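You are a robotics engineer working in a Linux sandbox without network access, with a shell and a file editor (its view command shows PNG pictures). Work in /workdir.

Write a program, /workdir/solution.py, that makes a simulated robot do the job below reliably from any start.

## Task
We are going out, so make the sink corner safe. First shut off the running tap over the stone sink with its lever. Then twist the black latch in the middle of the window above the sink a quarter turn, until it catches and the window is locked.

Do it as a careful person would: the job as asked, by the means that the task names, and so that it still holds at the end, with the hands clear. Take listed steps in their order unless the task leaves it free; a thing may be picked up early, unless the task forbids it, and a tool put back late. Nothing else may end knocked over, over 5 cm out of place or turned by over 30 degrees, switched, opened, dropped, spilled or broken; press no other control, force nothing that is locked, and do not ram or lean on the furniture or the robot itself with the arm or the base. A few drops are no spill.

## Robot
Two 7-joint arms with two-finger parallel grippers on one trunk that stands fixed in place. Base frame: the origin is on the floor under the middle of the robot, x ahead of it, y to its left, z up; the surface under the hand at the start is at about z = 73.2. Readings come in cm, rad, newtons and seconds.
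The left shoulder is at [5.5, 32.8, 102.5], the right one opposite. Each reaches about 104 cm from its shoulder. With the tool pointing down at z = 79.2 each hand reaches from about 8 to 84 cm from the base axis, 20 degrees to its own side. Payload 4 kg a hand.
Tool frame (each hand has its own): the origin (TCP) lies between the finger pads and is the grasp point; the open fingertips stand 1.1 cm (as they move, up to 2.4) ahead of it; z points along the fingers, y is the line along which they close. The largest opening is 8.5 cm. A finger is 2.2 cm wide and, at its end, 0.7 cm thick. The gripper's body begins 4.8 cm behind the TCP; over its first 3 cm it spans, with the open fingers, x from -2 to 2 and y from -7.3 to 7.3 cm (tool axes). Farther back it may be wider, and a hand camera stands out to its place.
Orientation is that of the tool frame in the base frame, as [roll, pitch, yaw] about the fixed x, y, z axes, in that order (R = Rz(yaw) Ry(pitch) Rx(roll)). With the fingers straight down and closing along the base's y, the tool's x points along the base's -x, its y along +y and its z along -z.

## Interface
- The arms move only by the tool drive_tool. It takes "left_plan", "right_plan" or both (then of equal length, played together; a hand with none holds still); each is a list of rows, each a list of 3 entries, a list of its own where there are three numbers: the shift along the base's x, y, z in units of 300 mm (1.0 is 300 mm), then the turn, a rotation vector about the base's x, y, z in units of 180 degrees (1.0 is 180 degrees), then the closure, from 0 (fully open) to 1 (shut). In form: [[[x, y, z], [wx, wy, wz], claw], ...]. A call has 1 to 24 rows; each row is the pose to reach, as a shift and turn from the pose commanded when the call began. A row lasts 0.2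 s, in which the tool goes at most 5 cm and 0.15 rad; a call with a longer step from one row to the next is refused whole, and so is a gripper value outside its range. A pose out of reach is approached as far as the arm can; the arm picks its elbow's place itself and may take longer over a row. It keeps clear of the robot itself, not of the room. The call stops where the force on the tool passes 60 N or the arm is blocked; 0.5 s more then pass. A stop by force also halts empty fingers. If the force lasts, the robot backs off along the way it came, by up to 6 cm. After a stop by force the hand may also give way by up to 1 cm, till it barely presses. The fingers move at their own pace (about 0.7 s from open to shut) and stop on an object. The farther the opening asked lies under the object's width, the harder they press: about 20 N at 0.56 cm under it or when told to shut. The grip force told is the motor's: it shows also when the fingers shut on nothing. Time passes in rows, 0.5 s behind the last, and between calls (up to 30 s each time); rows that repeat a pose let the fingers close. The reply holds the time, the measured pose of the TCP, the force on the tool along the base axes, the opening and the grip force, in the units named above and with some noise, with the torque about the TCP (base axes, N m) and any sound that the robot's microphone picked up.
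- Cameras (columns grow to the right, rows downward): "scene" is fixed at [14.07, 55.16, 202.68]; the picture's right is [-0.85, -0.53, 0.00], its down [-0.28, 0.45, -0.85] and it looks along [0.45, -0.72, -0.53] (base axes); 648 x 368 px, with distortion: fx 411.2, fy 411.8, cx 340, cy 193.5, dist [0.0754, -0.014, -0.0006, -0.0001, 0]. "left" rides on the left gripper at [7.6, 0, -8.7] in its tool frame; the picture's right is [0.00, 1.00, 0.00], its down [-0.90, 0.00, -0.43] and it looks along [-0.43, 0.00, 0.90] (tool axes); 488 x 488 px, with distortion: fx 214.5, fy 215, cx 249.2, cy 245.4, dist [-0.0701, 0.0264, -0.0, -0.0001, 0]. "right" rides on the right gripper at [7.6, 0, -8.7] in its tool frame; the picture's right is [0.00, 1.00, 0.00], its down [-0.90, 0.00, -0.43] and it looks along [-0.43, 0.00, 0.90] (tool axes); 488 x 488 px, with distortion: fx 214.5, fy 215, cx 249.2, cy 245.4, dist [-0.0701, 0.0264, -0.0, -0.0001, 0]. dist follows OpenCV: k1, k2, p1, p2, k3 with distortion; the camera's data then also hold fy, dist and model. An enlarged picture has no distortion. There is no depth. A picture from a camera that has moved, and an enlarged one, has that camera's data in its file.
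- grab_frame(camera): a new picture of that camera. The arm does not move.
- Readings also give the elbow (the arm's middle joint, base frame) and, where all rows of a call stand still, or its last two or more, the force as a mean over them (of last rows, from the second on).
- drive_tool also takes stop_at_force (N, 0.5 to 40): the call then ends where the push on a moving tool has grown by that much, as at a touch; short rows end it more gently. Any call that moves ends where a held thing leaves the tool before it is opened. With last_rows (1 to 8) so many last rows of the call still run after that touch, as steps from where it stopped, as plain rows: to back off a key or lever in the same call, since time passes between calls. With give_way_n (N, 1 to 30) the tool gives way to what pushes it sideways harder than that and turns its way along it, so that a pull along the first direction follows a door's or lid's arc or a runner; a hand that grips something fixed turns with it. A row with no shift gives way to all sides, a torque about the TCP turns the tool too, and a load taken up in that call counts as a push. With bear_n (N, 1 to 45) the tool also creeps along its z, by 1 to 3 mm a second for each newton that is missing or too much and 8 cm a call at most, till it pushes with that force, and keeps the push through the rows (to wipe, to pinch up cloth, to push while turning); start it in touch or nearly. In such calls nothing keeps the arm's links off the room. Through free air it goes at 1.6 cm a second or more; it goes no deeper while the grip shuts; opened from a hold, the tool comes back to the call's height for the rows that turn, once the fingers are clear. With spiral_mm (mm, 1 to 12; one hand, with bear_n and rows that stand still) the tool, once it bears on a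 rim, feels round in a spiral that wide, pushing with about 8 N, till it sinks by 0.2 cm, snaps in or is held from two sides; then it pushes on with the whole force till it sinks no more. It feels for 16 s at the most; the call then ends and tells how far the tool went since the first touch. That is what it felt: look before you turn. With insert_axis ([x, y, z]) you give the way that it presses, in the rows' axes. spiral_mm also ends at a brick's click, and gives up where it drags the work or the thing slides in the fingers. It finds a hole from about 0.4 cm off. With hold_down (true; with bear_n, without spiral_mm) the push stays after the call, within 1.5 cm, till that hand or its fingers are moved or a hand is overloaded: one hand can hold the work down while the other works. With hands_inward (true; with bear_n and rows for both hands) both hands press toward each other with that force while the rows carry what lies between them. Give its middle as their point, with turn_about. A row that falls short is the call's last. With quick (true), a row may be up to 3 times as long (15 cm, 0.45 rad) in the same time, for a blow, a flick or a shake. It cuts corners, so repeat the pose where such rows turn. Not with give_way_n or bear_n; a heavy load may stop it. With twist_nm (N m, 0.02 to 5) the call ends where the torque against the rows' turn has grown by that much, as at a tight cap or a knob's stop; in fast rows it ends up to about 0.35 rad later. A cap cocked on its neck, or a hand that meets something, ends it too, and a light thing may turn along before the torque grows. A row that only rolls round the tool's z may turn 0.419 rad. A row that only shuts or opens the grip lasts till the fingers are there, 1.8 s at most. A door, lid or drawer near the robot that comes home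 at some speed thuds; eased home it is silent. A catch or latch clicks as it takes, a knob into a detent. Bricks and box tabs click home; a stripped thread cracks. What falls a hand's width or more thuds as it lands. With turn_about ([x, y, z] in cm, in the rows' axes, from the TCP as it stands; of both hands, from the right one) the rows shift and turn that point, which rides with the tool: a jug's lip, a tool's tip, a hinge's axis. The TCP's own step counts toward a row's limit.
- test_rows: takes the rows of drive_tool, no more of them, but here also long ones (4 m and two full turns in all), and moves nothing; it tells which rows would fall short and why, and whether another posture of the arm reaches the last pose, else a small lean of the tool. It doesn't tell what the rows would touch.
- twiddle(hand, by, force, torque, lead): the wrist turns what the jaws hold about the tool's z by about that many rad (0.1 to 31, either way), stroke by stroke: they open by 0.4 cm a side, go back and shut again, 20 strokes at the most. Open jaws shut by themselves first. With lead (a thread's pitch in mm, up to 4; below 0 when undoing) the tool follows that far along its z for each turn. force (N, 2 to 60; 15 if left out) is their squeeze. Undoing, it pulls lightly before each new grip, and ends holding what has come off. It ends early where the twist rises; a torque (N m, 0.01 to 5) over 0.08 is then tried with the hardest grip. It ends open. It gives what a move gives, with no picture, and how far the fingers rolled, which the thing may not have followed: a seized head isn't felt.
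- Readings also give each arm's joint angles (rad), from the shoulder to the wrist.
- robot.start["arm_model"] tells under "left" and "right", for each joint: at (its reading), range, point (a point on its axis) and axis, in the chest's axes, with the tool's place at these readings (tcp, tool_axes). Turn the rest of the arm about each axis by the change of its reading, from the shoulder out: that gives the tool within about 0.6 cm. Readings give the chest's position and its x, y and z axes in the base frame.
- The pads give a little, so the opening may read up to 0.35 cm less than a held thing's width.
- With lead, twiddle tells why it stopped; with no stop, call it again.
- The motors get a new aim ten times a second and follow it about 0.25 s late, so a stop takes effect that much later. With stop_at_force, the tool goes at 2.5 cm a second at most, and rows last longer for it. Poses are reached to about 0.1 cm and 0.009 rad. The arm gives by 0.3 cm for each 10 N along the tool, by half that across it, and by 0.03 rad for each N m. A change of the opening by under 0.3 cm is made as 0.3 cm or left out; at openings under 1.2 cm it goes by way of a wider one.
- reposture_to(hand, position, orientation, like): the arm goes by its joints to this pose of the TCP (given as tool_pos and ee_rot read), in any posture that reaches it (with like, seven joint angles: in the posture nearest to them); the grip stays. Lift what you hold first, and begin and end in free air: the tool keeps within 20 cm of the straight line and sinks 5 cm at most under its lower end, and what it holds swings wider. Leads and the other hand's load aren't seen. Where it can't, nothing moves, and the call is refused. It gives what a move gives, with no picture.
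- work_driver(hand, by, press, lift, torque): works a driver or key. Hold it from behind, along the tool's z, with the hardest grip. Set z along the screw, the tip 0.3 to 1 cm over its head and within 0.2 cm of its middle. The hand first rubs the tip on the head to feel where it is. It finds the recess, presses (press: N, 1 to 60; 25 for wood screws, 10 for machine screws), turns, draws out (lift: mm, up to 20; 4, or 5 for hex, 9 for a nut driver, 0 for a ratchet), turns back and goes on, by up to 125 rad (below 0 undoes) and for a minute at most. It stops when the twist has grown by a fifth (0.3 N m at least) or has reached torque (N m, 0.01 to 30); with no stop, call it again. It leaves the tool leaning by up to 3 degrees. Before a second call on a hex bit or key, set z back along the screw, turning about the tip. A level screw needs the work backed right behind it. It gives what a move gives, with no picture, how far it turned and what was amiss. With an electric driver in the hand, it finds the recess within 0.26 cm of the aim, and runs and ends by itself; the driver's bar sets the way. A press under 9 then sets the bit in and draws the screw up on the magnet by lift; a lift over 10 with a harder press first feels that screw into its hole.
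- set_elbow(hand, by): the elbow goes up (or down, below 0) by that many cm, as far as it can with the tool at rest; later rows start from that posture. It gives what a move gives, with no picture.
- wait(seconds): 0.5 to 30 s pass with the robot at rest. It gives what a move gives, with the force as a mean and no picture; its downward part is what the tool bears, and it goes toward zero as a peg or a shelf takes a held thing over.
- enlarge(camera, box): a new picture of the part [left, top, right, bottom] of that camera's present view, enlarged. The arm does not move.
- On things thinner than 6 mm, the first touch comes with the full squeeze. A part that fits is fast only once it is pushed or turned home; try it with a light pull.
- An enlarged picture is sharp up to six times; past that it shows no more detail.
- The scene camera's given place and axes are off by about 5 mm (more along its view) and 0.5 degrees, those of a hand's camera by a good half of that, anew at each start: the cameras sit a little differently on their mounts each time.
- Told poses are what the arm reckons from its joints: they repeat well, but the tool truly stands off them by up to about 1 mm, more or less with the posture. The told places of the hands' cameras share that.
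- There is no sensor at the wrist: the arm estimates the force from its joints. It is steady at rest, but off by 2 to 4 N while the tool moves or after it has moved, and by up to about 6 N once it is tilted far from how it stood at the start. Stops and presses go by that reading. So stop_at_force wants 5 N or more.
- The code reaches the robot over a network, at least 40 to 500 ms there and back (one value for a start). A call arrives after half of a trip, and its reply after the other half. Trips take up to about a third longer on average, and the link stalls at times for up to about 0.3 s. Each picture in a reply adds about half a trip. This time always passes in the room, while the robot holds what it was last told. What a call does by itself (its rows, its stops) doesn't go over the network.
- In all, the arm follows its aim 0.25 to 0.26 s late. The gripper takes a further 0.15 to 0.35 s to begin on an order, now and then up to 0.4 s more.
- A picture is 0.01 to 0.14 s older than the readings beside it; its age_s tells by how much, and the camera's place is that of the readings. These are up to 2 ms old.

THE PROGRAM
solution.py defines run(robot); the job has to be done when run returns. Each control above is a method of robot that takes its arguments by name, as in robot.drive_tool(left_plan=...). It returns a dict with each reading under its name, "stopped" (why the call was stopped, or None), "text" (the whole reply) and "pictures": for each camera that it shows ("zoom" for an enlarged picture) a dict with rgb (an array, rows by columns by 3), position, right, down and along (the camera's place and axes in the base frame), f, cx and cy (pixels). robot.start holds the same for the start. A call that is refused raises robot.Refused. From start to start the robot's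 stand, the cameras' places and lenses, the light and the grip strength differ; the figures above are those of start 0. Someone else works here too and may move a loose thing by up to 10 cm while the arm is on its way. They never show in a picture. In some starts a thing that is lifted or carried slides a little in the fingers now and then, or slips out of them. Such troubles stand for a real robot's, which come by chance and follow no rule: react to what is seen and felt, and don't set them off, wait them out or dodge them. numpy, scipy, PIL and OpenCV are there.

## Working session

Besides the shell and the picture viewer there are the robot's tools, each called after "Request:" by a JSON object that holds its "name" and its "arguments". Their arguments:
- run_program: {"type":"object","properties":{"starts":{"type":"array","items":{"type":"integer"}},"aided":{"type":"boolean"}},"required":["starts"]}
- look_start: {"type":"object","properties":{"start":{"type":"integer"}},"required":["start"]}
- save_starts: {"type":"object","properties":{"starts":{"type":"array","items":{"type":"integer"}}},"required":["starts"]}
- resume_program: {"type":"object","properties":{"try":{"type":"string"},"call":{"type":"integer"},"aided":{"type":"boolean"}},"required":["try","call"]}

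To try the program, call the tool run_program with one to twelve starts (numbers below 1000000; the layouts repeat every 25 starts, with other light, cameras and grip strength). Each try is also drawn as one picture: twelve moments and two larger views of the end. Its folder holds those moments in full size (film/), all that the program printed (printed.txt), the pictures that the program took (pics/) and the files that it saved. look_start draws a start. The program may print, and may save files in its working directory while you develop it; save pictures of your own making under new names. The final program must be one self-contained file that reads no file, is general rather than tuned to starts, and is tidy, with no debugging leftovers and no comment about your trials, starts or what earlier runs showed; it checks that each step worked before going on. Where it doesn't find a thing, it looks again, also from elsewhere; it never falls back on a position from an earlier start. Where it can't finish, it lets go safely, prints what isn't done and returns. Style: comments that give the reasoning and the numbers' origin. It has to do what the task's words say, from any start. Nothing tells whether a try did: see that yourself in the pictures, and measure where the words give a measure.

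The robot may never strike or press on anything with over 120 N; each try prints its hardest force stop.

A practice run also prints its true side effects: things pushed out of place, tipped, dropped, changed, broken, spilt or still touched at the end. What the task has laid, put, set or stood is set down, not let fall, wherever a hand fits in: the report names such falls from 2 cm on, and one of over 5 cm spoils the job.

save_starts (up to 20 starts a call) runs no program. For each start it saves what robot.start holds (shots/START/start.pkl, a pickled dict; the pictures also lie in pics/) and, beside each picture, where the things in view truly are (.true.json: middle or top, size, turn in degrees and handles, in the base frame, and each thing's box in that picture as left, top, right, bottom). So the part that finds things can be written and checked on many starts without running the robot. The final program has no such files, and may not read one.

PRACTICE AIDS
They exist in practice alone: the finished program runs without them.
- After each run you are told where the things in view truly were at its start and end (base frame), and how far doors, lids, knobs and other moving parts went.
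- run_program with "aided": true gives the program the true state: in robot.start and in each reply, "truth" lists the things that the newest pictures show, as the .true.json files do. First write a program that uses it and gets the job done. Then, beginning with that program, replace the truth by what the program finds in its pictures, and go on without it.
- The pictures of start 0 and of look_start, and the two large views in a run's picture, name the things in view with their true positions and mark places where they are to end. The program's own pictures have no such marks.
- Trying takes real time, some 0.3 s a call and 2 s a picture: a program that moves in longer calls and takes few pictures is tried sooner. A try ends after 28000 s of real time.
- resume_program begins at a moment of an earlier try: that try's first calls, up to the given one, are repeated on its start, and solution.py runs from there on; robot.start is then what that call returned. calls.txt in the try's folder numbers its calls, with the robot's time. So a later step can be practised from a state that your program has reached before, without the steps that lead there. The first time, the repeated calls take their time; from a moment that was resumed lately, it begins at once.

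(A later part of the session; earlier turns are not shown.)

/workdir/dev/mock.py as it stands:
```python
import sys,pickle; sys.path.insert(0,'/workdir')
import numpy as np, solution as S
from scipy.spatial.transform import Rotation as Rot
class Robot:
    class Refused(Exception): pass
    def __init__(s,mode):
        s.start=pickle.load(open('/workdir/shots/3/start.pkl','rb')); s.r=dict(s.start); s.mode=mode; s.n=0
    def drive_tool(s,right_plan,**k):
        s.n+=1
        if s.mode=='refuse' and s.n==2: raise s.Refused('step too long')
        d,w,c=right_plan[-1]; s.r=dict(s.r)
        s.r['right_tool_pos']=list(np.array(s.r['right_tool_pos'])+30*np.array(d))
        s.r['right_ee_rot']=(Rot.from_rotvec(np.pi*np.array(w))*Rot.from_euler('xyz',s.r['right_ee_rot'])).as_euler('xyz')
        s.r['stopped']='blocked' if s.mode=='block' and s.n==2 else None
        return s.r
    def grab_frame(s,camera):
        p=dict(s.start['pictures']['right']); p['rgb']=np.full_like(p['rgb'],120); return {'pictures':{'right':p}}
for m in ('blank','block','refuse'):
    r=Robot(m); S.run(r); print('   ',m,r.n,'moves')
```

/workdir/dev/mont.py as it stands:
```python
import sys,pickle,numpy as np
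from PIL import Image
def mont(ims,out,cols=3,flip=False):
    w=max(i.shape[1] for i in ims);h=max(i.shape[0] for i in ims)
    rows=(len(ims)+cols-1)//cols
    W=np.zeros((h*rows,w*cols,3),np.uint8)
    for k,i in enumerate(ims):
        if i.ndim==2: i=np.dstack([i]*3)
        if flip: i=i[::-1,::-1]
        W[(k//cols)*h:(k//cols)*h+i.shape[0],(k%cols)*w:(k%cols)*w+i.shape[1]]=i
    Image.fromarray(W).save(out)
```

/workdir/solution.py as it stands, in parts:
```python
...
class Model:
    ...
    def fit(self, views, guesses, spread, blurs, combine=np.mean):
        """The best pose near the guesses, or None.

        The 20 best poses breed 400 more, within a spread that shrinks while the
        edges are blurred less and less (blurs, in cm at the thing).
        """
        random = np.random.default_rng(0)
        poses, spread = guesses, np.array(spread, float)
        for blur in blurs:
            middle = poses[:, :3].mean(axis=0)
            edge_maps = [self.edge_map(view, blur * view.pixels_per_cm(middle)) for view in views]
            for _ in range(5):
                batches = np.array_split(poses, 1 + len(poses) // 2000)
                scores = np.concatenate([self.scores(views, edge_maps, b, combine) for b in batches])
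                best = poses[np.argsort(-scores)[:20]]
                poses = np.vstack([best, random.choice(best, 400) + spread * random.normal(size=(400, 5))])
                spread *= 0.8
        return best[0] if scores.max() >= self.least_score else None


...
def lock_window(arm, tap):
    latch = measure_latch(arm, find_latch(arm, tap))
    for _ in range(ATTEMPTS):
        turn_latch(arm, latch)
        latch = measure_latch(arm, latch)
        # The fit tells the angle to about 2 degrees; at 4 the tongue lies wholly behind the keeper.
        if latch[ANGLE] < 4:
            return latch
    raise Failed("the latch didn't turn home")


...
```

```bash
cd /workdir && python3 - <<'EOF'
import sys,glob,json; sys.path.insert(0,'dev')
from mont import mont
import numpy as np, cv2
from PIL import Image
a=[];b=[]
for s in [211, 342, 473, 604, 735, 866, 997, 1128, 1259, 1390, 1521, 1652]:
    d=f'runs/008_start{s}/pics/'
    r=sorted(glob.glob(d+'*_right.png')); z=sorted(glob.glob(d+'*_zoom.png'))
    im=np.array(Image.open(r[7]).convert('RGB'))[::-1,::-1]; a.append(im[170:420,60:310])
    b.append(cv2.resize(np.rot90(np.array(Image.open(z[-1]).convert('RGB')),-1).copy(),(250,250),interpolation=cv2.INTER_AREA))
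mont(a[:6]+b[:6]+a[6:]+b[6:],'m.png',cols=6)
EOF
sed -n 195,440p solution.py
```

```text
    return pipe([(0, 0, 4), *bow, NOZZLE], 5, 0.7)


TAP_FAR = ChromeModel(spout() + tap_body(2.7), least_score=0.36)
TAP_NEAR = ChromeModel(pipe([LEVER_FOOT, LEVER_TIP], 0.5, LEVER_RADIUS, turns=True) + tap_body(0.7)
                       + pipe([(0, 0, 4.4), (0, 0, 13)], 1.0, 1.0), least_score=0.42, axis=(0, -1, 0))

# Latch: the origin is the middle of its T-bar. Locked, the bar is upright and the
# tongue behind it points left into the keeper; unlocked, the tongue points up.
BAR_THICKNESS = 1.6


def latch_parts(spacing):
    bar = plate(-0.45, -0.65, 0.65, -2.9, 2.9, spacing, turns=True)
    tongue = (edges([(2.5, 1.5, -0.9), (2.5, 7.3, -0.9)], spacing, turns=True)
              + edges([(2.5, 7.3, 0.9), (2.5, 1.5, 0.9)], spacing, turns=True))
    keeper = plate(1.55, 4.2, 7.45, -3.6, 1.15, spacing)
    rod_socket = plate(1.75, 0.1, 2.85, -13.2, -10.4, spacing)
    return bar + tongue + keeper + rod_socket


LATCH_FAR = BlackModel(latch_parts(1.5), least_score=0.2)
LATCH_NEAR = BlackModel(latch_parts(0.5), least_score=0.25)


def finger_outline(side):
    # An open finger's end as the hand camera sees it, in the tool frame.
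    inner, outer = 4.27 * side, 5.05 * side
    corners = [(-0.97, inner, -2.2), (-0.97, inner, 0.9), (0.97, inner, 0.9), (0.97, outer, 0.9), (0.97, outer, 0.2)]
    return edges(corners[::side], 0.1)


FINGERS = BlackModel(finger_outline(1) + finger_outline(-1), least_score=0.3)


# ---------------------------------------------------------------- the arm

OPEN, AJAR, SHUT = 0.0, 0.45, 1.0  # ajar: 4.7 cm, which leaves 1.5 cm on each side of the T-bar


class Arm:
    """The right arm and its camera."""

    def __init__(self, robot):
        self.robot, self.reading, self.claw = robot, robot.start, OPEN
        self.camera_offset = self.measure_camera_offset(robot.start["pictures"]["right"])

    @property
    def position(self):
        return np.array(self.reading["right_tool_pos"])

    @property
    def axes(self):
        return Rotation.from_euler("xyz", self.reading["right_ee_rot"]).as_matrix()

    def measure_camera_offset(self, picture):
        """The camera sits some 3 mm off its told place; its view of the open fingers shows which way."""
        view = View(picture)
        view.eye, view.axes = (view.eye - self.position) @ self.axes, view.axes @ self.axes
        fingers = FINGERS.fit([view], np.zeros((1, 5)), [0.4, 0.4, 0.4, 0, 0], [0.4, 0.2, 0.1, 0.06])
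        return np.zeros(3) if fingers is None else -view.axes @ fingers[:3]

    def drive(self, position, axes, claw=None, step=4.0, turn=0.13, rest=0, **limits):
        """Go straight to a pose and stay `rest` rows there; True if something stopped the tool.

        step (cm) and turn (rad) are per row of 0.2 s; the robot allows 5 and 0.15, and 24 rows.
        """
        if claw is not None:
            self.claw = claw
        shift = position - self.position
        twist = Rotation.from_matrix(axes @ self.axes.T).as_rotvec()
        count = min(int(max(np.linalg.norm(shift) / step, np.linalg.norm(twist) / turn)) + 1, 24 - rest)
        shares = np.minimum(np.arange(1, count + rest + 1) / count, 1)
        # A row's units are 30 cm and half a turn.
        rows = [[(share * shift / 30).tolist(), (share * twist / np.pi).tolist(), self.claw] for share in shares]
        self.reading = self.robot.drive_tool(right_plan=rows, **limits)
        return self.reading["stopped"] is not None

    def move(self, position, axes, **options):
        """A move through free air. If it meets something, the arm goes back and gives up."""
        came_from = self.position, self.axes
        if self.drive(position, axes, **options):
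            reason = self.reading["stopped"]
            self.drive(*came_from, step=2)
            raise Failed(f"the arm was stopped on its way: {reason}")

    def is_at(self, position):
        # Poses in reach are met to 0.1 cm; 0.4 cm is what lever and latch would still forgive.
        return np.linalg.norm(self.position - position) < 0.4

    def set_fingers(self, claw):
        # They begin up to 0.75 s late and need up to 0.7 s: four rows and the 0.5 s behind them.
        self.drive(self.position, self.axes, claw, rest=4)

    def stand(self, pose, stance):
        """Take up a stance (place, yaw, pitch, roll) that is given relative to a fitting."""
        place, *angles = stance
        self.move(at(pose, place), aim(pose, *angles), claw=OPEN)

    def look(self, pose, stance, focus=None):
        """A view from a stance; with a focus, enlarged to the 10 cm around that point of the fitting."""
        self.stand(pose, stance)
        view = View(self.robot.grab_frame(camera="right")["pictures"]["right"], self.camera_offset)
        if focus is None:
            return view
        point = at(pose, focus)
        middle, half = view.project(point), 10 * view.pixels_per_cm(point)
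        left, top = np.clip([middle.real - half, middle.imag - half], 0, len(view.grey) - 2 * half)
        box = [int(v) for v in (left, top, left + 2 * half, top + 2 * half)]
        return View(self.robot.enlarge(camera="right", box=box)["pictures"]["zoom"], self.camera_offset)


# ---------------------------------------------------------------- finding things
# Stances come in pairs, far enough apart to give depth. Later pairs are second opinions.

def search(arm, name, model, anchor, stance_pairs, guesses, spread):
    """Find a fitting from afar. An edge counts only as far as both views show it."""
    for pair in stance_pairs:
        views = [arm.look(anchor, stance) for stance in pair]
        pose = model.fit(views, guesses, spread, [0.7, 0.4, 0.25], combine=np.min)
        if pose is not None:
            return pose
    raise Failed(f"the {name} wasn't found")


def measure(arm, name, model, pose, stance_pairs, focus, widest_angle):
    """Measure a found fitting's place (to about 0.3 cm) and its handle's angle close up."""
    guesses = np.array([[*pose[:ANGLE], angle] for angle in range(0, widest_angle + 1, 5)])
    for pair in stance_pairs:
        views = [arm.look(pose, stance, focus) for stance in pair]
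        measured = model.fit(views, guesses, [1, 1, 1, 3, 6], [0.7, 0.4, 0.2, 0.1])
        # The find from afar is good to about 1 cm: a fit 3 cm from it has caught on something else.
        if measured is not None and np.linalg.norm(measured[:3] - pose[:3]) < 3:
            return measured
    raise Failed(f"the {name} couldn't be made out close up")


# ---------------------------------------------------------------- the tap

# In the base frame: no farther forward than the resting hand and well above it, in free air.
TAP_SEARCH = [(((37, -34, 126), 25, -35, 0), ((37, -16, 126), 5, -35, 0)),
              (((35, -12, 133), 20, -35, 0), ((35, -28, 133), 35, -35, 0)),
              (((35, -40, 130), 15, -35, 0), ((35, -24, 130), -10, -35, 0))]
# Relative to the tap: all on the lever's side, with the open hand 7 cm or more from the spout.
BESIDE_SPOUT = ((-27, -22, 30), 30, -40, 0)
BEFORE_LEVER = ((-16, -13.5, 16), 20, -40, 0)
TAP_CLOSE = [(((-13, -19, 16), 40, -40, 0), BEFORE_LEVER),
             (((-11, -21, 19), 50, -45, 0), ((-15, -14, 20), 25, -50, 0))]


def find_tap(arm):
    # All that the right hand can reach over a counter, up to 10 degrees out of square.
    guesses = grid(np.arange(52, 90, 2), np.arange(-50, 20, 1.5), np.arange(80, 111, 2), [-10, 0, 10], [0])
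    return search(arm, "tap", TAP_FAR, BASE, TAP_SEARCH, guesses, [1, 1, 1, 4, 0])


def measure_tap(arm, tap):
    return measure(arm, "tap", TAP_NEAR, tap, TAP_CLOSE, focus=(0, -4.5, 4), widest_angle=40)


def push_lever(arm, tap):
    """Push the lever back against its stop with the shut fingertips."""
    # From the right and from above, clear of spout and sink, with the camera on the far side.
    axes = aim(tap, 20, -35, -90)
    forward, upward = axes[:, 2], -axes[:, 1]
    # Touch the rod 2 cm under its tip: a long lever arm, but no slipping over the end.
    spot = LEVER_TIP - 2 * unit(LEVER_TIP - LEVER_FOOT)

    def touching(angle, gap=0.0):
        rod = Rotation.from_rotvec(angle * TAP_NEAR.axis, degrees=True).apply(spot)
        # The shut tips stand 2.4 cm ahead of the TCP; the upper one's edge, 0.7 cm up, leads.
        return at(tap, rod - [LEVER_RADIUS + gap, 0, 0]) - 2.4 * forward - 0.7 * upward

    clear = touching(tap[ANGLE], gap=2) - 4 * forward
    ready = touching(tap[ANGLE], gap=1)
    arm.stand(tap, BEFORE_LEVER)
    arm.move(clear, axes, claw=SHUT)
    try:
        arm.move(ready, axes, step=1.5)
        # The lever slides at about 6 N and the force reads up to 4 N off, so 16 N means it is
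        # held. The last degrees go slowly, as a stop acts 0.25 s late, and aim past upright.
        if arm.is_at(ready) and not arm.drive(touching(4), axes, step=0.2, stop_at_force=16):
            arm.drive(touching(-12), axes, step=0.12, stop_at_force=12)
    finally:
        arm.drive(clear, axes, step=2)
    arm.stand(tap, BEFORE_LEVER)


def water_runs(arm, tap):
    """Whether a light thread hangs under the nozzle, where the darker basin lies behind it."""
    view = arm.look(tap, BESIDE_SPOUT)
    plumb_line = at(tap, NOZZLE - np.outer(np.arange(10, 25, 0.1), [0, 0, 1]))
    sideways = np.outer(np.arange(-2.5, 2.5, 0.1), unit(np.cross([0, 0, 1], plumb_line[0] - view.eye)))
    # Water differs most from the yellowish stone in blue. The strip has 1 mm a pixel.
    blue = np.log(view.rgb[..., 2].astype(np.float32) + 20)
    strip = blurred(sample(blue, view.project(plumb_line[:, None] + sideways)), 1.5)
    ridge = strip[:, 7:-7] - np.maximum(strip[:, :-14], strip[:, 14:])
    # The full stream is a third lighter than what lies 7 mm beside it; bare stone has no such line.
    return np.median(ridge, axis=0).max() > 0.05


def shut_tap(arm):
    tap = find_tap(arm)
    arm.stand(tap, BESIDE_SPOUT)
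    tap = measure_tap(arm, tap)
    for _ in range(ATTEMPTS):
        push_lever(arm, tap)
        tap = measure_tap(arm, tap)
        # Shut is upright, and the fit tells the lever's angle to about 2 degrees.
        if not water_runs(arm, tap) and tap[ANGLE] < 3:
            return tap
    raise Failed("the lever didn't stop the water")


# ---------------------------------------------------------------- the latch

# Relative to the tap: the hand rises beside the spout and crosses well over its top, 31 cm up.
LATCH_SEARCH = [(((-26, -22, 55), 20, 0, 0), ((-24, -6, 60), 0, 0, 0)),
                (((-22, -2, 68), 0, 10, 0), ((-22, -18, 68), 20, 10, 0)),
                (((-25, -25, 48), 25, -10, 0), ((-24, -8, 48), 0, -10, 0))]
# Relative to the latch: the camera on the right, as for the grip, sees it head-on and aslant.
LATCH_CLOSE = [(((-13, 9, 0), 0, 0, -90), ((-13, 0, 0), 0, 0, -90)),
               (((-16, 10, -3), 0, 0, -90), ((-16, -2, -3), 0, 0, -90))]
CLEAR_OF_WINDOW = ((-25, -3, -5), 0, 0, -90)


def find_latch(arm, tap):
    # The window is in the wall behind the tap, and its middle is over the sink.
    places = at(tap, grid(np.arange(-8, 15, 2), np.arange(-25, 26), np.arange(35, 95)))
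    guesses = np.c_[places, np.tile([tap[YAW], 90], (len(places), 1))]
    return search(arm, "latch", LATCH_FAR, tap, LATCH_SEARCH, guesses, [1, 0.6, 0.6, 3, 10])


def measure_latch(arm, latch):
    return measure(arm, "latch", LATCH_NEAR, latch, LATCH_CLOSE, focus=(0, 1, 0), widest_angle=90)


def turn_latch(arm, latch):
    """Take the T-bar by its flat sides and turn the tongue into the keeper."""
    def holding(angle):
        # The camera swings from the right to the top, which keeps the wrist inside its range.
        return aim(latch, 0, 0, angle - 180)

    # The tips reach 2.4 cm past the TCP: from here they cover the bar and end 1 cm short of the tongue.
    grip = at(latch, (-1.2, 0, 0))
    axes = holding(latch[ANGLE])
```

View /workdir/m.png

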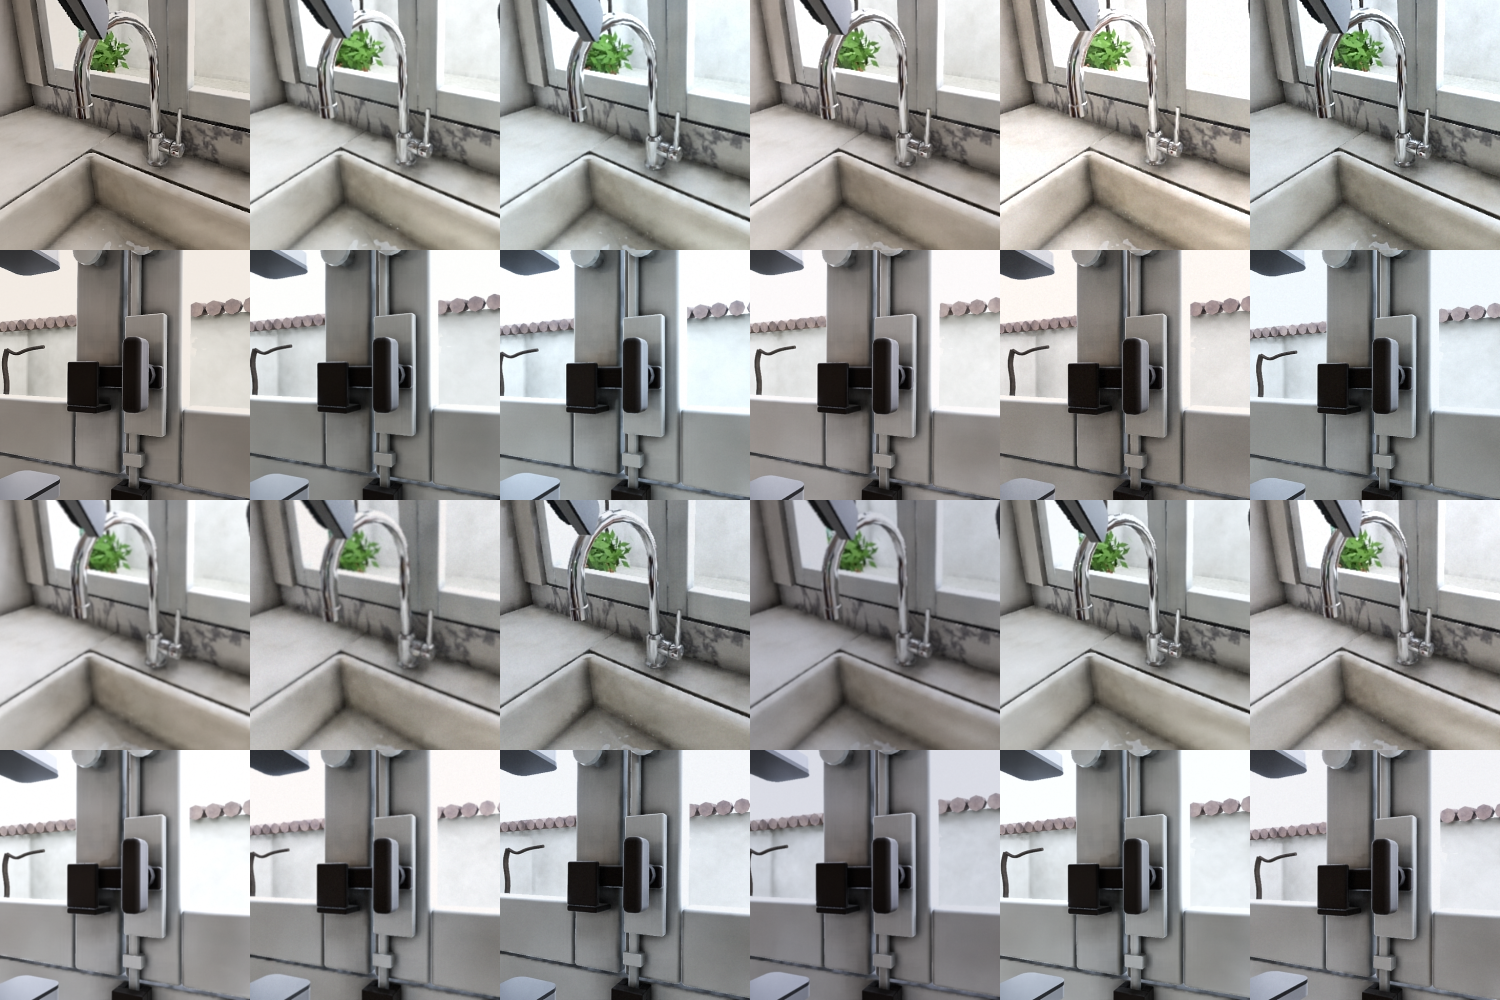

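```bash
cd /workdir && python3 - <<'EOF'
s=open('solution.py').read()
def rep(a,b):
    global s
    assert s.count(a)==1,a
    s=s.replace(a,b)
rep("at 4 the tongue lies wholly behind the keeper.","at 4 the tongue is well behind the keeper.")
rep("""        The 20 best poses breed 400 more, within a spread that shrinks while the
        edges are blurred less and less (blurs, in cm at the thing).
""","""        The 20 best poses breed 400 more, within a spread that begins at the guesses'
        uncertainty (one number for each entry of a pose) and shrinks while the edges
        are blurred less and less (blurs, in cm at the thing).
""")
rep("""    # The window is in the wall behind the tap, and its middle is over the sink.
""","""    # The window is in the wall behind the tap, and its middle is over the sink, above the
    # spout and within the arm's reach. An unlocked latch stands at a quarter turn.
""")
open('solution.py','w').write(s)
EOF
cp solution.py dev/v3.py; python3 dev/mock.py; grep -nE "open\(|pickle|truth|import " solution.py; sed -n '440,$p' solution.py
```

```text
Not done: shut the tap, lock the window, draw the hand back (the tap wasn't found).
    blank 6 moves
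Not done: shut the tap, lock the window, draw the hand back (the arm was stopped on its way: blocked).
    block 3 moves
Not done: shut the tap, lock the window, draw the hand back (step too long).
    refuse 2 moves
11:import cv2
12:import numpy as np
13:from scipy.spatial.transform import Rotation
    # The tips reach 2.4 cm past the TCP: from here they cover the bar and end 1 cm short of the tongue.
    grip = at(latch, (-1.2, 0, 0))
    axes = holding(latch[ANGLE])
    arm.move(at(latch, (-13, 0, 0)), axes, claw=AJAR)
    arm.move(at(latch, (-7, 0, 0)), axes)
    try:
        if arm.drive(grip, axes, step=0.5, stop_at_force=10) or not arm.is_at(grip):
            return
        arm.set_fingers(SHUT)
        if abs(arm.reading["right_width"] - BAR_THICKNESS) > 0.4:
            return
        # The latch turns at about 0.3 N m, so 0.6 more is its stop. The last degrees go
        # slowly and aim 6 past locked, which the give of wrist and pads takes up.
        arm.drive(grip, holding(min(latch[ANGLE], 10)), turn=0.08, rest=2, twist_nm=0.6)
        arm.drive(grip, holding(-6), turn=0.02, rest=2, twist_nm=0.6)
    finally:
        arm.set_fingers(AJAR)
        arm.drive(arm.position - 12 * arm.axes[:, 2], arm.axes, step=1.5)


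def lock_window(arm, tap):
    latch = measure_latch(arm, find_latch(arm, tap))
    for _ in range(ATTEMPTS):
        turn_latch(arm, latch)
        latch = measure_latch(arm, latch)
        # The fit tells the angle to about 2 degrees; at 4 the tongue is well behind the keeper.
        if latch[ANGLE] < 4:
            return latch
    raise Failed("the latch didn't turn home")


def run(robot):
    to_do = ["shut the tap", "lock the window", "draw the hand back"]
    try:
        arm = Arm(robot)
        tap = shut_tap(arm)
        to_do.pop(0)
        latch = lock_window(arm, tap)
        to_do.pop(0)
        arm.stand(latch, CLEAR_OF_WINDOW)
        print("Done: the tap is shut and the window is locked.")
    except (Failed, robot.Refused) as trouble:
        print(f"Not done: {', '.join(to_do)} ({trouble}).")
```

Request:
{"name": "run_program", "arguments": {"starts": [20013,31207,45519,58831,67044,79956,123468,234580,345692,456704,567816,987653]}}

```text
start 20013: the program ran to its end; ended at 77 s after 51 calls; force stops 0; side effects: none; picture: runs/009_start20013/film.png
truly, at the start (base frame, cm): tap lever middle [65.3, -23.0, 95.0], turned to 20.0 degrees (shut 0.0, open 40.0); sink window latch middle [69.1, -19.9, 160.2], turned to 90.0 degrees (shut 0.0, open 90.0); mixer tap spout middle [58.2, -17.0, 115.2], turned to 0.0 degrees (shut 0.0, open 60.0); sponge middle [66.5, -51.0, 89.8]
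truly, at the end (base frame, cm): tap lever middle [66.0, -23.0, 95.1], turned to -0.0 degrees (shut 0.0, open 40.0); sink window latch middle [69.1, -18.8, 158.9], turned to 0.0 degrees (shut 0.0, open 90.0); sink window lower locking rod middle [71.4, -18.5, 150.6], slid to 0.0 (shut -0.1, open 2.8); mixer tap spout middle [58.2, -17.0, 115.2], turned to -0.0 degrees (shut 0.0, open 60.0)
truly, parts that move: tap lever turns from 0 (shut) to 40 (open) degrees: 20 at the start, -0 to 20 on the way, -0 at the end; sink window latch turns from 0 (shut) to 90 (open) degrees: 90 at the start, -0 to 90 on the way, 0 at the end; mixer tap spout turns from 0 (shut) to 60 (open) degrees: 0 at the start, 0 to 0 on the way, -0 at the end; sink window lower locking rod slides from -1 (shut) to 28 (open) mm: 26 at the start, -0 to 26 on the way, 0 at the end
Done: the tap is shut and the window is locked.

start 31207: the program ran to its end; ended at 82 s after 51 calls; force stops 0; side effects: none; picture: runs/009_start31207/film.png
truly, at the start (base frame, cm): tap lever middle [65.3, -23.0, 95.0], turned to 20.0 degrees (shut 0.0, open 40.0); sink window latch middle [69.1, -19.9, 160.2], turned to 90.0 degrees (shut 0.0, open 90.0); mixer tap spout middle [58.2, -17.0, 115.2], turned to 0.0 degrees (shut 0.0, open 60.0); sponge middle [66.5, -51.0, 89.8]
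truly, at the end (base frame, cm): tap lever middle [66.0, -23.0, 95.1], turned to -0.0 degrees (shut 0.0, open 40.0); sink window latch middle [69.1, -18.8, 158.9], turned to 0.0 degrees (shut 0.0, open 90.0); sink window lower locking rod middle [71.4, -18.5, 150.6], slid to 0.0 (shut -0.1, open 2.8); mixer tap spout middle [58.2, -17.0, 115.2], turned to 0.0 degrees (shut 0.0, open 60.0)
truly, parts that move: tap lever turns from 0 (shut) to 40 (open) degrees: 20 at the start, -0 to 20 on the way, -0 at the end; sink window latch turns from 0 (shut) to 90 (open) degrees: 90 at the start, -0 to 90 on the way, 0 at the end; mixer tap spout turns from 0 (shut) to 60 (open) degrees: 0 at the start, 0 to 0 on the way, 0 at the end; sink window lower locking rod slides from -1 (shut) to 28 (open) mm: 26 at the start, -0 to 26 on the way, 0 at the end
Done: the tap is shut and the window is locked.

start 45519: the program ran to its end; ended at 75 s after 51 calls; force stops 0; side effects: none; picture: runs/009_start45519/film.png
truly, at the start (base frame, cm): tap lever middle [65.3, -23.0, 95.0], turned to 20.0 degrees (shut 0.0, open 40.0); sink window latch middle [69.1, -19.9, 160.2], turned to 90.0 degrees (shut 0.0, open 90.0); mixer tap spout middle [58.2, -17.0, 115.2], turned to 0.0 degrees (shut 0.0, open 60.0); sponge middle [66.5, -51.0, 89.8]
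truly, at the end (base frame, cm): tap lever middle [66.0, -23.0, 95.1], turned to -0.0 degrees (shut 0.0, open 40.0); sink window latch middle [69.1, -18.8, 158.9], turned to 0.2 degrees (shut 0.0, open 90.0); sink window lower locking rod middle [71.4, -18.5, 150.6], slid to 0.0 (shut -0.1, open 2.8); mixer tap spout middle [58.2, -17.0, 115.2], turned to -0.0 degrees (shut 0.0, open 60.0)
truly, parts that move: tap lever turns from 0 (shut) to 40 (open) degrees: 20 at the start, -0 to 20 on the way, -0 at the end; sink window latch turns from 0 (shut) to 90 (open) degrees: 90 at the start, -0 to 90 on the way, 0.2 at the end; mixer tap spout turns from 0 (shut) to 60 (open) degrees: 0 at the start, 0 to 0 on the way, -0 at the end; sink window lower locking rod slides from -1 (shut) to 28 (open) mm: 26 at the start, -0 to 26 on the way, 0 at the end
Done: the tap is shut and the window is locked.

start 58831: the program ran to its end; ended at 83 s after 51 calls; force stops 0; side effects: none; picture: runs/009_start58831/film.png
truly, at the start (base frame, cm): tap lever middle [65.3, -13.0, 95.0], turned to 20.0 degrees (shut 0.0, open 40.0); sink window latch middle [69.1, -9.9, 160.2], turned to 90.0 degrees (shut 0.0, open 90.0); mixer tap spout middle [58.2, -7.0, 115.2], turned to 0.0 degrees (shut 0.0, open 60.0); sponge middle [66.5, -41.0, 89.8]
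truly, at the end (base frame, cm): tap lever middle [66.0, -13.0, 95.1], turned to -0.0 degrees (shut 0.0, open 40.0); sink window latch middle [69.1, -8.8, 158.9], turned to 0.1 degrees (shut 0.0, open 90.0); sink window lower locking rod middle [71.4, -8.5, 150.6], slid to 0.0 (shut -0.1, open 2.8); mixer tap spout middle [58.2, -7.0, 115.2], turned to 0.0 degrees (shut 0.0, open 60.0)
truly, parts that move: tap lever turns from 0 (shut) to 40 (open) degrees: 20 at the start, -0 to 20 on the way, -0 at the end; sink window latch turns from 0 (shut) to 90 (open) degrees: 90 at the start, 0.1 to 90 on the way, 0.1 at the end; mixer tap spout turns from 0 (shut) to 60 (open) degrees: 0 at the start, 0 to 0 on the way, 0 at the end; sink window lower locking rod slides from -1 (shut) to 28 (open) mm: 26 at the start, 0 to 26 on the way, 0 at the end
Done: the tap is shut and the window is locked.

start 67044: the program ran to its end; ended at 85 s after 51 calls; force stops 0; side effects: none; picture: runs/009_start67044/film.png
truly, at the start (base frame, cm): tap lever middle [65.3, -23.0, 95.0], turned to 20.0 degrees (shut 0.0, open 40.0); sink window latch middle [69.1, -19.9, 160.2], turned to 90.0 degrees (shut 0.0, open 90.0); mixer tap spout middle [58.2, -17.0, 115.2], turned to 0.0 degrees (shut 0.0, open 60.0); sponge middle [66.5, -51.0, 89.8]
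truly, at the end (base frame, cm): tap lever middle [66.0, -23.0, 95.1], turned to -0.0 degrees (shut 0.0, open 40.0); sink window latch middle [69.1, -18.8, 158.9], turned to 0.1 degrees (shut 0.0, open 90.0); sink window lower locking rod middle [71.4, -18.5, 150.6], slid to 0.0 (shut -0.1, open 2.8); mixer tap spout middle [58.2, -17.0, 115.2], turned to 0.0 degrees (shut 0.0, open 60.0)
truly, parts that move: tap lever turns from 0 (shut) to 40 (open) degrees: 20 at the start, -0 to 20 on the way, -0 at the end; sink window latch turns from 0 (shut) to 90 (open) degrees: 90 at the start, 0.1 to 90 on the way, 0.1 at the end; mixer tap spout turns from 0 (shut) to 60 (open) degrees: 0 at the start, 0 to 0 on the way, 0 at the end; sink window lower locking rod slides from -1 (shut) to 28 (open) mm: 26 at the start, 0 to 26 on the way, 0 at the end
Done: the tap is shut and the window is locked.

start 79956: the program ran to its end; ended at 90 s after 51 calls; force stops 0; side effects: none; picture: runs/009_start79956/film.png
truly, at the start (base frame, cm): tap lever middle [65.3, -13.0, 95.0], turned to 20.0 degrees (shut 0.0, open 40.0); sink window latch middle [69.1, -9.9, 160.2], turned to 90.0 degrees (shut 0.0, open 90.0); mixer tap spout middle [58.2, -7.0, 115.2], turned to 0.0 degrees (shut 0.0, open 60.0); sponge middle [66.5, -41.0, 89.8]
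truly, at the end (base frame, cm): tap lever middle [66.0, -13.0, 95.1], turned to -0.0 degrees (shut 0.0, open 40.0); sink window latch middle [69.1, -8.8, 158.9], turned to 0.1 degrees (shut 0.0, open 90.0); sink window lower locking rod middle [71.4, -8.5, 150.6], slid to 0.0 (shut -0.1, open 2.8); mixer tap spout middle [58.2, -7.0, 115.2], turned to -0.0 degrees (shut 0.0, open 60.0)
truly, parts that move: tap lever turns from 0 (shut) to 40 (open) degrees: 20 at the start, -0 to 20 on the way, -0 at the end; sink window latch turns from 0 (shut) to 90 (open) degrees: 90 at the start, 0 to 90 on the way, 0.1 at the end; mixer tap spout turns from 0 (shut) to 60 (open) degrees: 0 at the start, 0 to 0 on the way, -0 at the end; sink window lower locking rod slides from -1 (shut) to 28 (open) mm: 26 at the start, 0 to 26 on the way, 0 at the end
Done: the tap is shut and the window is locked.

start 123468: the program ran to its end; ended at 95 s after 51 calls; force stops 0; side effects: none; picture: runs/009_start123468/film.png
truly, at the start (base frame, cm): tap lever middle [65.3, -18.0, 95.0], turned to 20.0 degrees (shut 0.0, open 40.0); sink window latch middle [69.1, -14.9, 160.2], turned to 90.0 degrees (shut 0.0, open 90.0); mixer tap spout middle [58.2, -12.0, 115.2], turned to 0.0 degrees (shut 0.0, open 60.0); sponge middle [66.5, -46.0, 89.8]
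truly, at the end (base frame, cm): tap lever middle [66.0, -18.0, 95.1], turned to -0.0 degrees (shut 0.0, open 40.0); sink window latch middle [69.1, -13.8, 158.9], turned to 0.1 degrees (shut 0.0, open 90.0); sink window lower locking rod middle [71.4, -13.5, 150.6], slid to 0.0 (shut -0.1, open 2.8); mixer tap spout middle [58.2, -12.0, 115.2], turned to 0.0 degrees (shut 0.0, open 60.0)
truly, parts that move: tap lever turns from 0 (shut) to 40 (open) degrees: 20 at the start, -0 to 20 on the way, -0 at the end; sink window latch turns from 0 (shut) to 90 (open) degrees: 90 at the start, 0.1 to 90 on the way, 0.1 at the end; mixer tap spout turns from 0 (shut) to 60 (open) degrees: 0 at the start, 0 to 0 on the way, 0 at the end; sink window lower locking rod slides from -1 (shut) to 28 (open) mm: 26 at the start, 0 to 26 on the way, 0 at the end
Done: the tap is shut and the window is locked.

start 234580: the program ran to its end; ended at 72 s after 51 calls; force stops 0; side effects: none; picture: runs/009_start234580/film.png
truly, at the start (base frame, cm): tap lever middle [65.3, -18.0, 95.0], turned to 20.0 degrees (shut 0.0, open 40.0); sink window latch middle [69.1, -14.9, 160.2], turned to 90.0 degrees (shut 0.0, open 90.0); mixer tap spout middle [58.2, -12.0, 115.2], turned to 0.0 degrees (shut 0.0, open 60.0); sponge middle [66.5, -46.0, 89.8]
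truly, at the end (base frame, cm): tap lever middle [66.0, -18.0, 95.1], turned to -0.0 degrees (shut 0.0, open 40.0); sink window latch middle [69.1, -13.8, 158.9], turned to 0.0 degrees (shut 0.0, open 90.0); sink window lower locking rod middle [71.4, -13.5, 150.6], slid to 0.0 (shut -0.1, open 2.8); mixer tap spout middle [58.2, -12.0, 115.2], turned to 0.0 degrees (shut 0.0, open 60.0)
truly, parts that move: tap lever turns from 0 (shut) to 40 (open) degrees: 20 at the start, -0 to 20 on the way, -0 at the end; sink window latch turns from 0 (shut) to 90 (open) degrees: 90 at the start, -0 to 90 on the way, 0 at the end; mixer tap spout turns from 0 (shut) to 60 (open) degrees: 0 at the start, 0 to 0 on the way, 0 at the end; sink window lower locking rod slides from -1 (shut) to 28 (open) mm: 26 at the start, -0 to 26 on the way, 0 at the end
Done: the tap is shut and the window is locked.

start 345692: the program ran to its end; ended at 72 s after 51 calls; force stops 0; side effects: none; picture: runs/009_start345692/film.png
truly, at the start (base frame, cm): tap lever middle [65.3, -23.0, 95.0], turned to 20.0 degrees (shut 0.0, open 40.0); sink window latch middle [69.1, -19.9, 160.2], turned to 90.0 degrees (shut 0.0, open 90.0); mixer tap spout middle [58.2, -17.0, 115.2], turned to 0.0 degrees (shut 0.0, open 60.0); sponge middle [66.5, -51.0, 89.8]
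truly, at the end (base frame, cm): tap lever middle [66.0, -23.0, 95.1], turned to -0.0 degrees (shut 0.0, open 40.0); sink window latch middle [69.1, -18.8, 158.9], turned to 0.0 degrees (shut 0.0, open 90.0); sink window lower locking rod middle [71.4, -18.5, 150.6], slid to 0.0 (shut -0.1, open 2.8); mixer tap spout middle [58.2, -17.0, 115.2], turned to -0.0 degrees (shut 0.0, open 60.0)
truly, parts that move: tap lever turns from 0 (shut) to 40 (open) degrees: 20 at the start, -0 to 20 on the way, -0 at the end; sink window latch turns from 0 (shut) to 90 (open) degrees: 90 at the start, -0 to 90 on the way, 0 at the end; mixer tap spout turns from 0 (shut) to 60 (open) degrees: 0 at the start, 0 to 0 on the way, -0 at the end; sink window lower locking rod slides from -1 (shut) to 28 (open) mm: 26 at the start, -0 to 26 on the way, 0 at the end
Done: the tap is shut and the window is locked.

start 456704: the program ran to its end; ended at 89 s after 51 calls; force stops 0; side effects: none; picture: runs/009_start456704/film.png
truly, at the start (base frame, cm): tap lever middle [65.3, -23.0, 95.0], turned to 20.0 degrees (shut 0.0, open 40.0); sink window latch middle [69.1, -19.9, 160.2], turned to 90.0 degrees (shut 0.0, open 90.0); mixer tap spout middle [58.2, -17.0, 115.2], turned to 0.0 degrees (shut 0.0, open 60.0); sponge middle [66.5, -51.0, 89.8]
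truly, at the end (base frame, cm): tap lever middle [66.0, -23.0, 95.1], turned to -0.0 degrees (shut 0.0, open 40.0); sink window latch middle [69.1, -18.8, 158.9], turned to 0.1 degrees (shut 0.0, open 90.0); sink window lower locking rod middle [71.4, -18.5, 150.6], slid to 0.0 (shut -0.1, open 2.8); mixer tap spout middle [58.2, -17.0, 115.2], turned to 0.0 degrees (shut 0.0, open 60.0)
truly, parts that move: tap lever turns from 0 (shut) to 40 (open) degrees: 20 at the start, -0 to 20 on the way, -0 at the end; sink window latch turns from 0 (shut) to 90 (open) degrees: 90 at the start, 0.1 to 90 on the way, 0.1 at the end; mixer tap spout turns from 0 (shut) to 60 (open) degrees: 0 at the start, 0 to 0 on the way, 0 at the end; sink window lower locking rod slides from -1 (shut) to 28 (open) mm: 26 at the start, 0 to 26 on the way, 0 at the end
Done: the tap is shut and the window is locked.

start 567816: the program ran to its end; ended at 73 s after 51 calls; force stops 0; side effects: none; picture: runs/009_start567816/film.png
truly, at the start (base frame, cm): tap lever middle [65.3, -18.0, 95.0], turned to 20.0 degrees (shut 0.0, open 40.0); sink window latch middle [69.1, -14.9, 160.2], turned to 90.0 degrees (shut 0.0, open 90.0); mixer tap spout middle [58.2, -12.0, 115.2], turned to 0.0 degrees (shut 0.0, open 60.0); sponge middle [66.5, -46.0, 89.8]
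truly, at the end (base frame, cm): tap lever middle [66.0, -18.0, 95.1], turned to -0.0 degrees (shut 0.0, open 40.0); sink window latch middle [69.1, -13.8, 158.9], turned to 0.0 degrees (shut 0.0, open 90.0); sink window lower locking rod middle [71.4, -13.5, 150.6], slid to 0.0 (shut -0.1, open 2.8); mixer tap spout middle [58.2, -12.0, 115.2], turned to -0.0 degrees (shut 0.0, open 60.0)
truly, parts that move: tap lever turns from 0 (shut) to 40 (open) degrees: 20 at the start, -0 to 20 on the way, -0 at the end; sink window latch turns from 0 (shut) to 90 (open) degrees: 90 at the start, -0 to 90 on the way, 0 at the end; mixer tap spout turns from 0 (shut) to 60 (open) degrees: 0 at the start, 0 to 0 on the way, -0 at the end; sink window lower locking rod slides from -1 (shut) to 28 (open) mm: 26 at the start, -0 to 26 on the way, 0 at the end
Done: the tap is shut and the window is locked.

start 987653: the program ran to its end; ended at 79 s after 51 calls; force stops 0; side effects: none; picture: runs/009_start987653/film.png
truly, at the start (base frame, cm): tap lever middle [65.3, -13.0, 95.0], turned to 20.0 degrees (shut 0.0, open 40.0); sink window latch middle [69.1, -9.9, 160.2], turned to 90.0 degrees (shut 0.0, open 90.0); mixer tap spout middle [58.2, -7.0, 115.2], turned to 0.0 degrees (shut 0.0, open 60.0); sponge middle [66.5, -41.0, 89.8]
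truly, at the end (base frame, cm): tap lever middle [66.0, -13.0, 95.1], turned to -0.0 degrees (shut 0.0, open 40.0); sink window latch middle [69.1, -8.8, 158.9], turned to 0.1 degrees (shut 0.0, open 90.0); sink window lower locking rod middle [71.4, -8.5, 150.6], slid to 0.0 (shut -0.1, open 2.8); mixer tap spout middle [58.2, -7.0, 115.2], turned to 0.0 degrees (shut 0.0, open 60.0)
truly, parts that move: tap lever turns from 0 (shut) to 40 (open) degrees: 20 at the start, -0 to 20 on the way, -0 at the end; sink window latch turns from 0 (shut) to 90 (open) degrees: 90 at the start, -0 to 90 on the way, 0.1 at the end; mixer tap spout turns from 0 (shut) to 60 (open) degrees: 0 at the start, 0 to 0 on the way, 0 at the end; sink window lower locking rod slides from -1 (shut) to 28 (open) mm: 26 at the start, -0 to 26 on the way, 0 at the end
Done: the tap is shut and the window is locked.
```

View /workdir/runs/009_start987653/film.png

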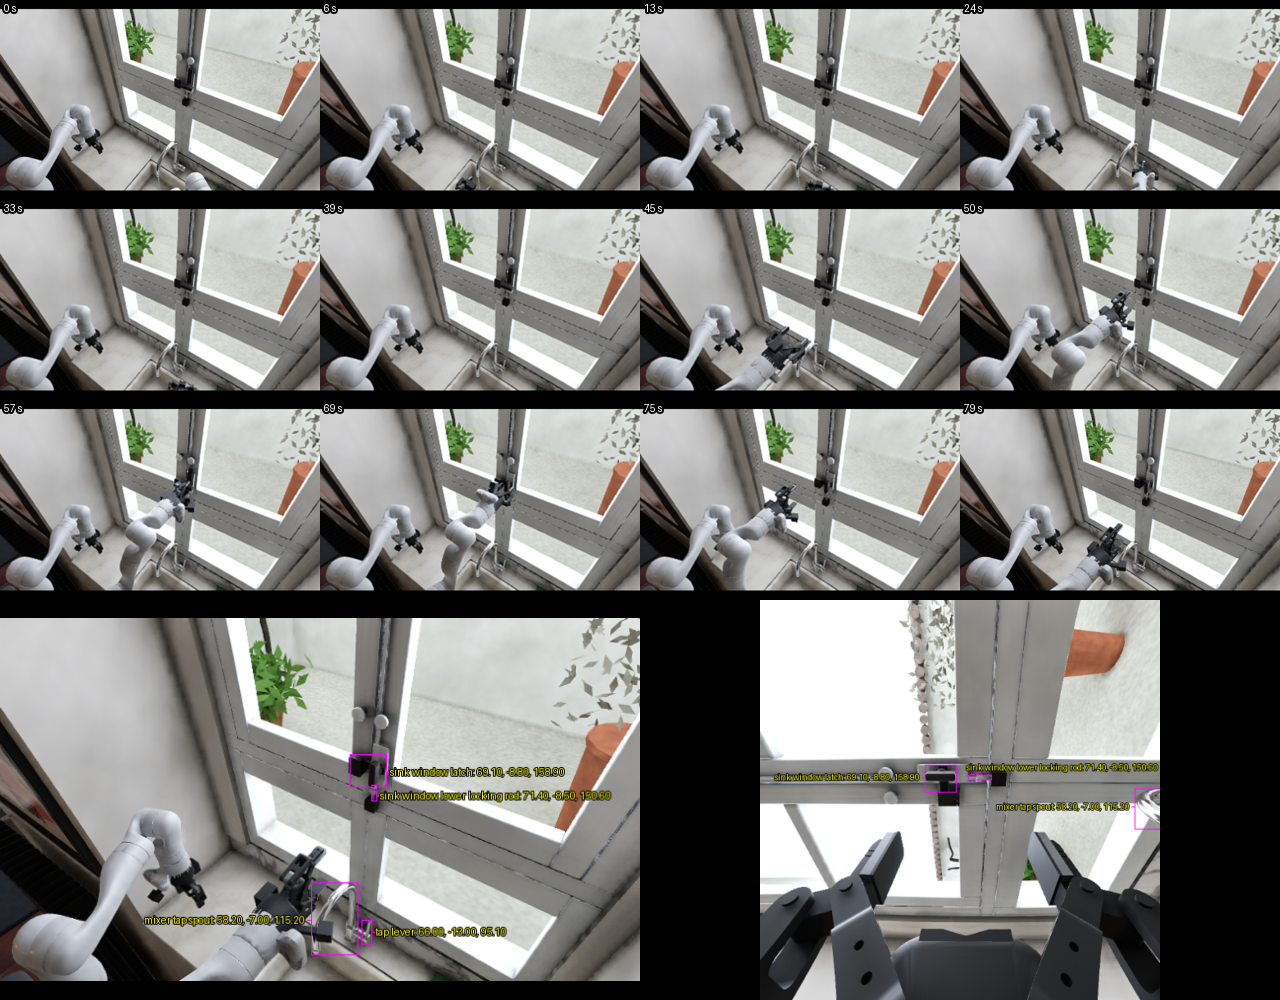

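```bash
cd /workdir && cmp solution.py runs/009_start987653/solution.py && echo "final file = tested file"; grep -ciE "harness|SKIP|log\.txt" solution.py
```

```text
final file = tested file
0
```

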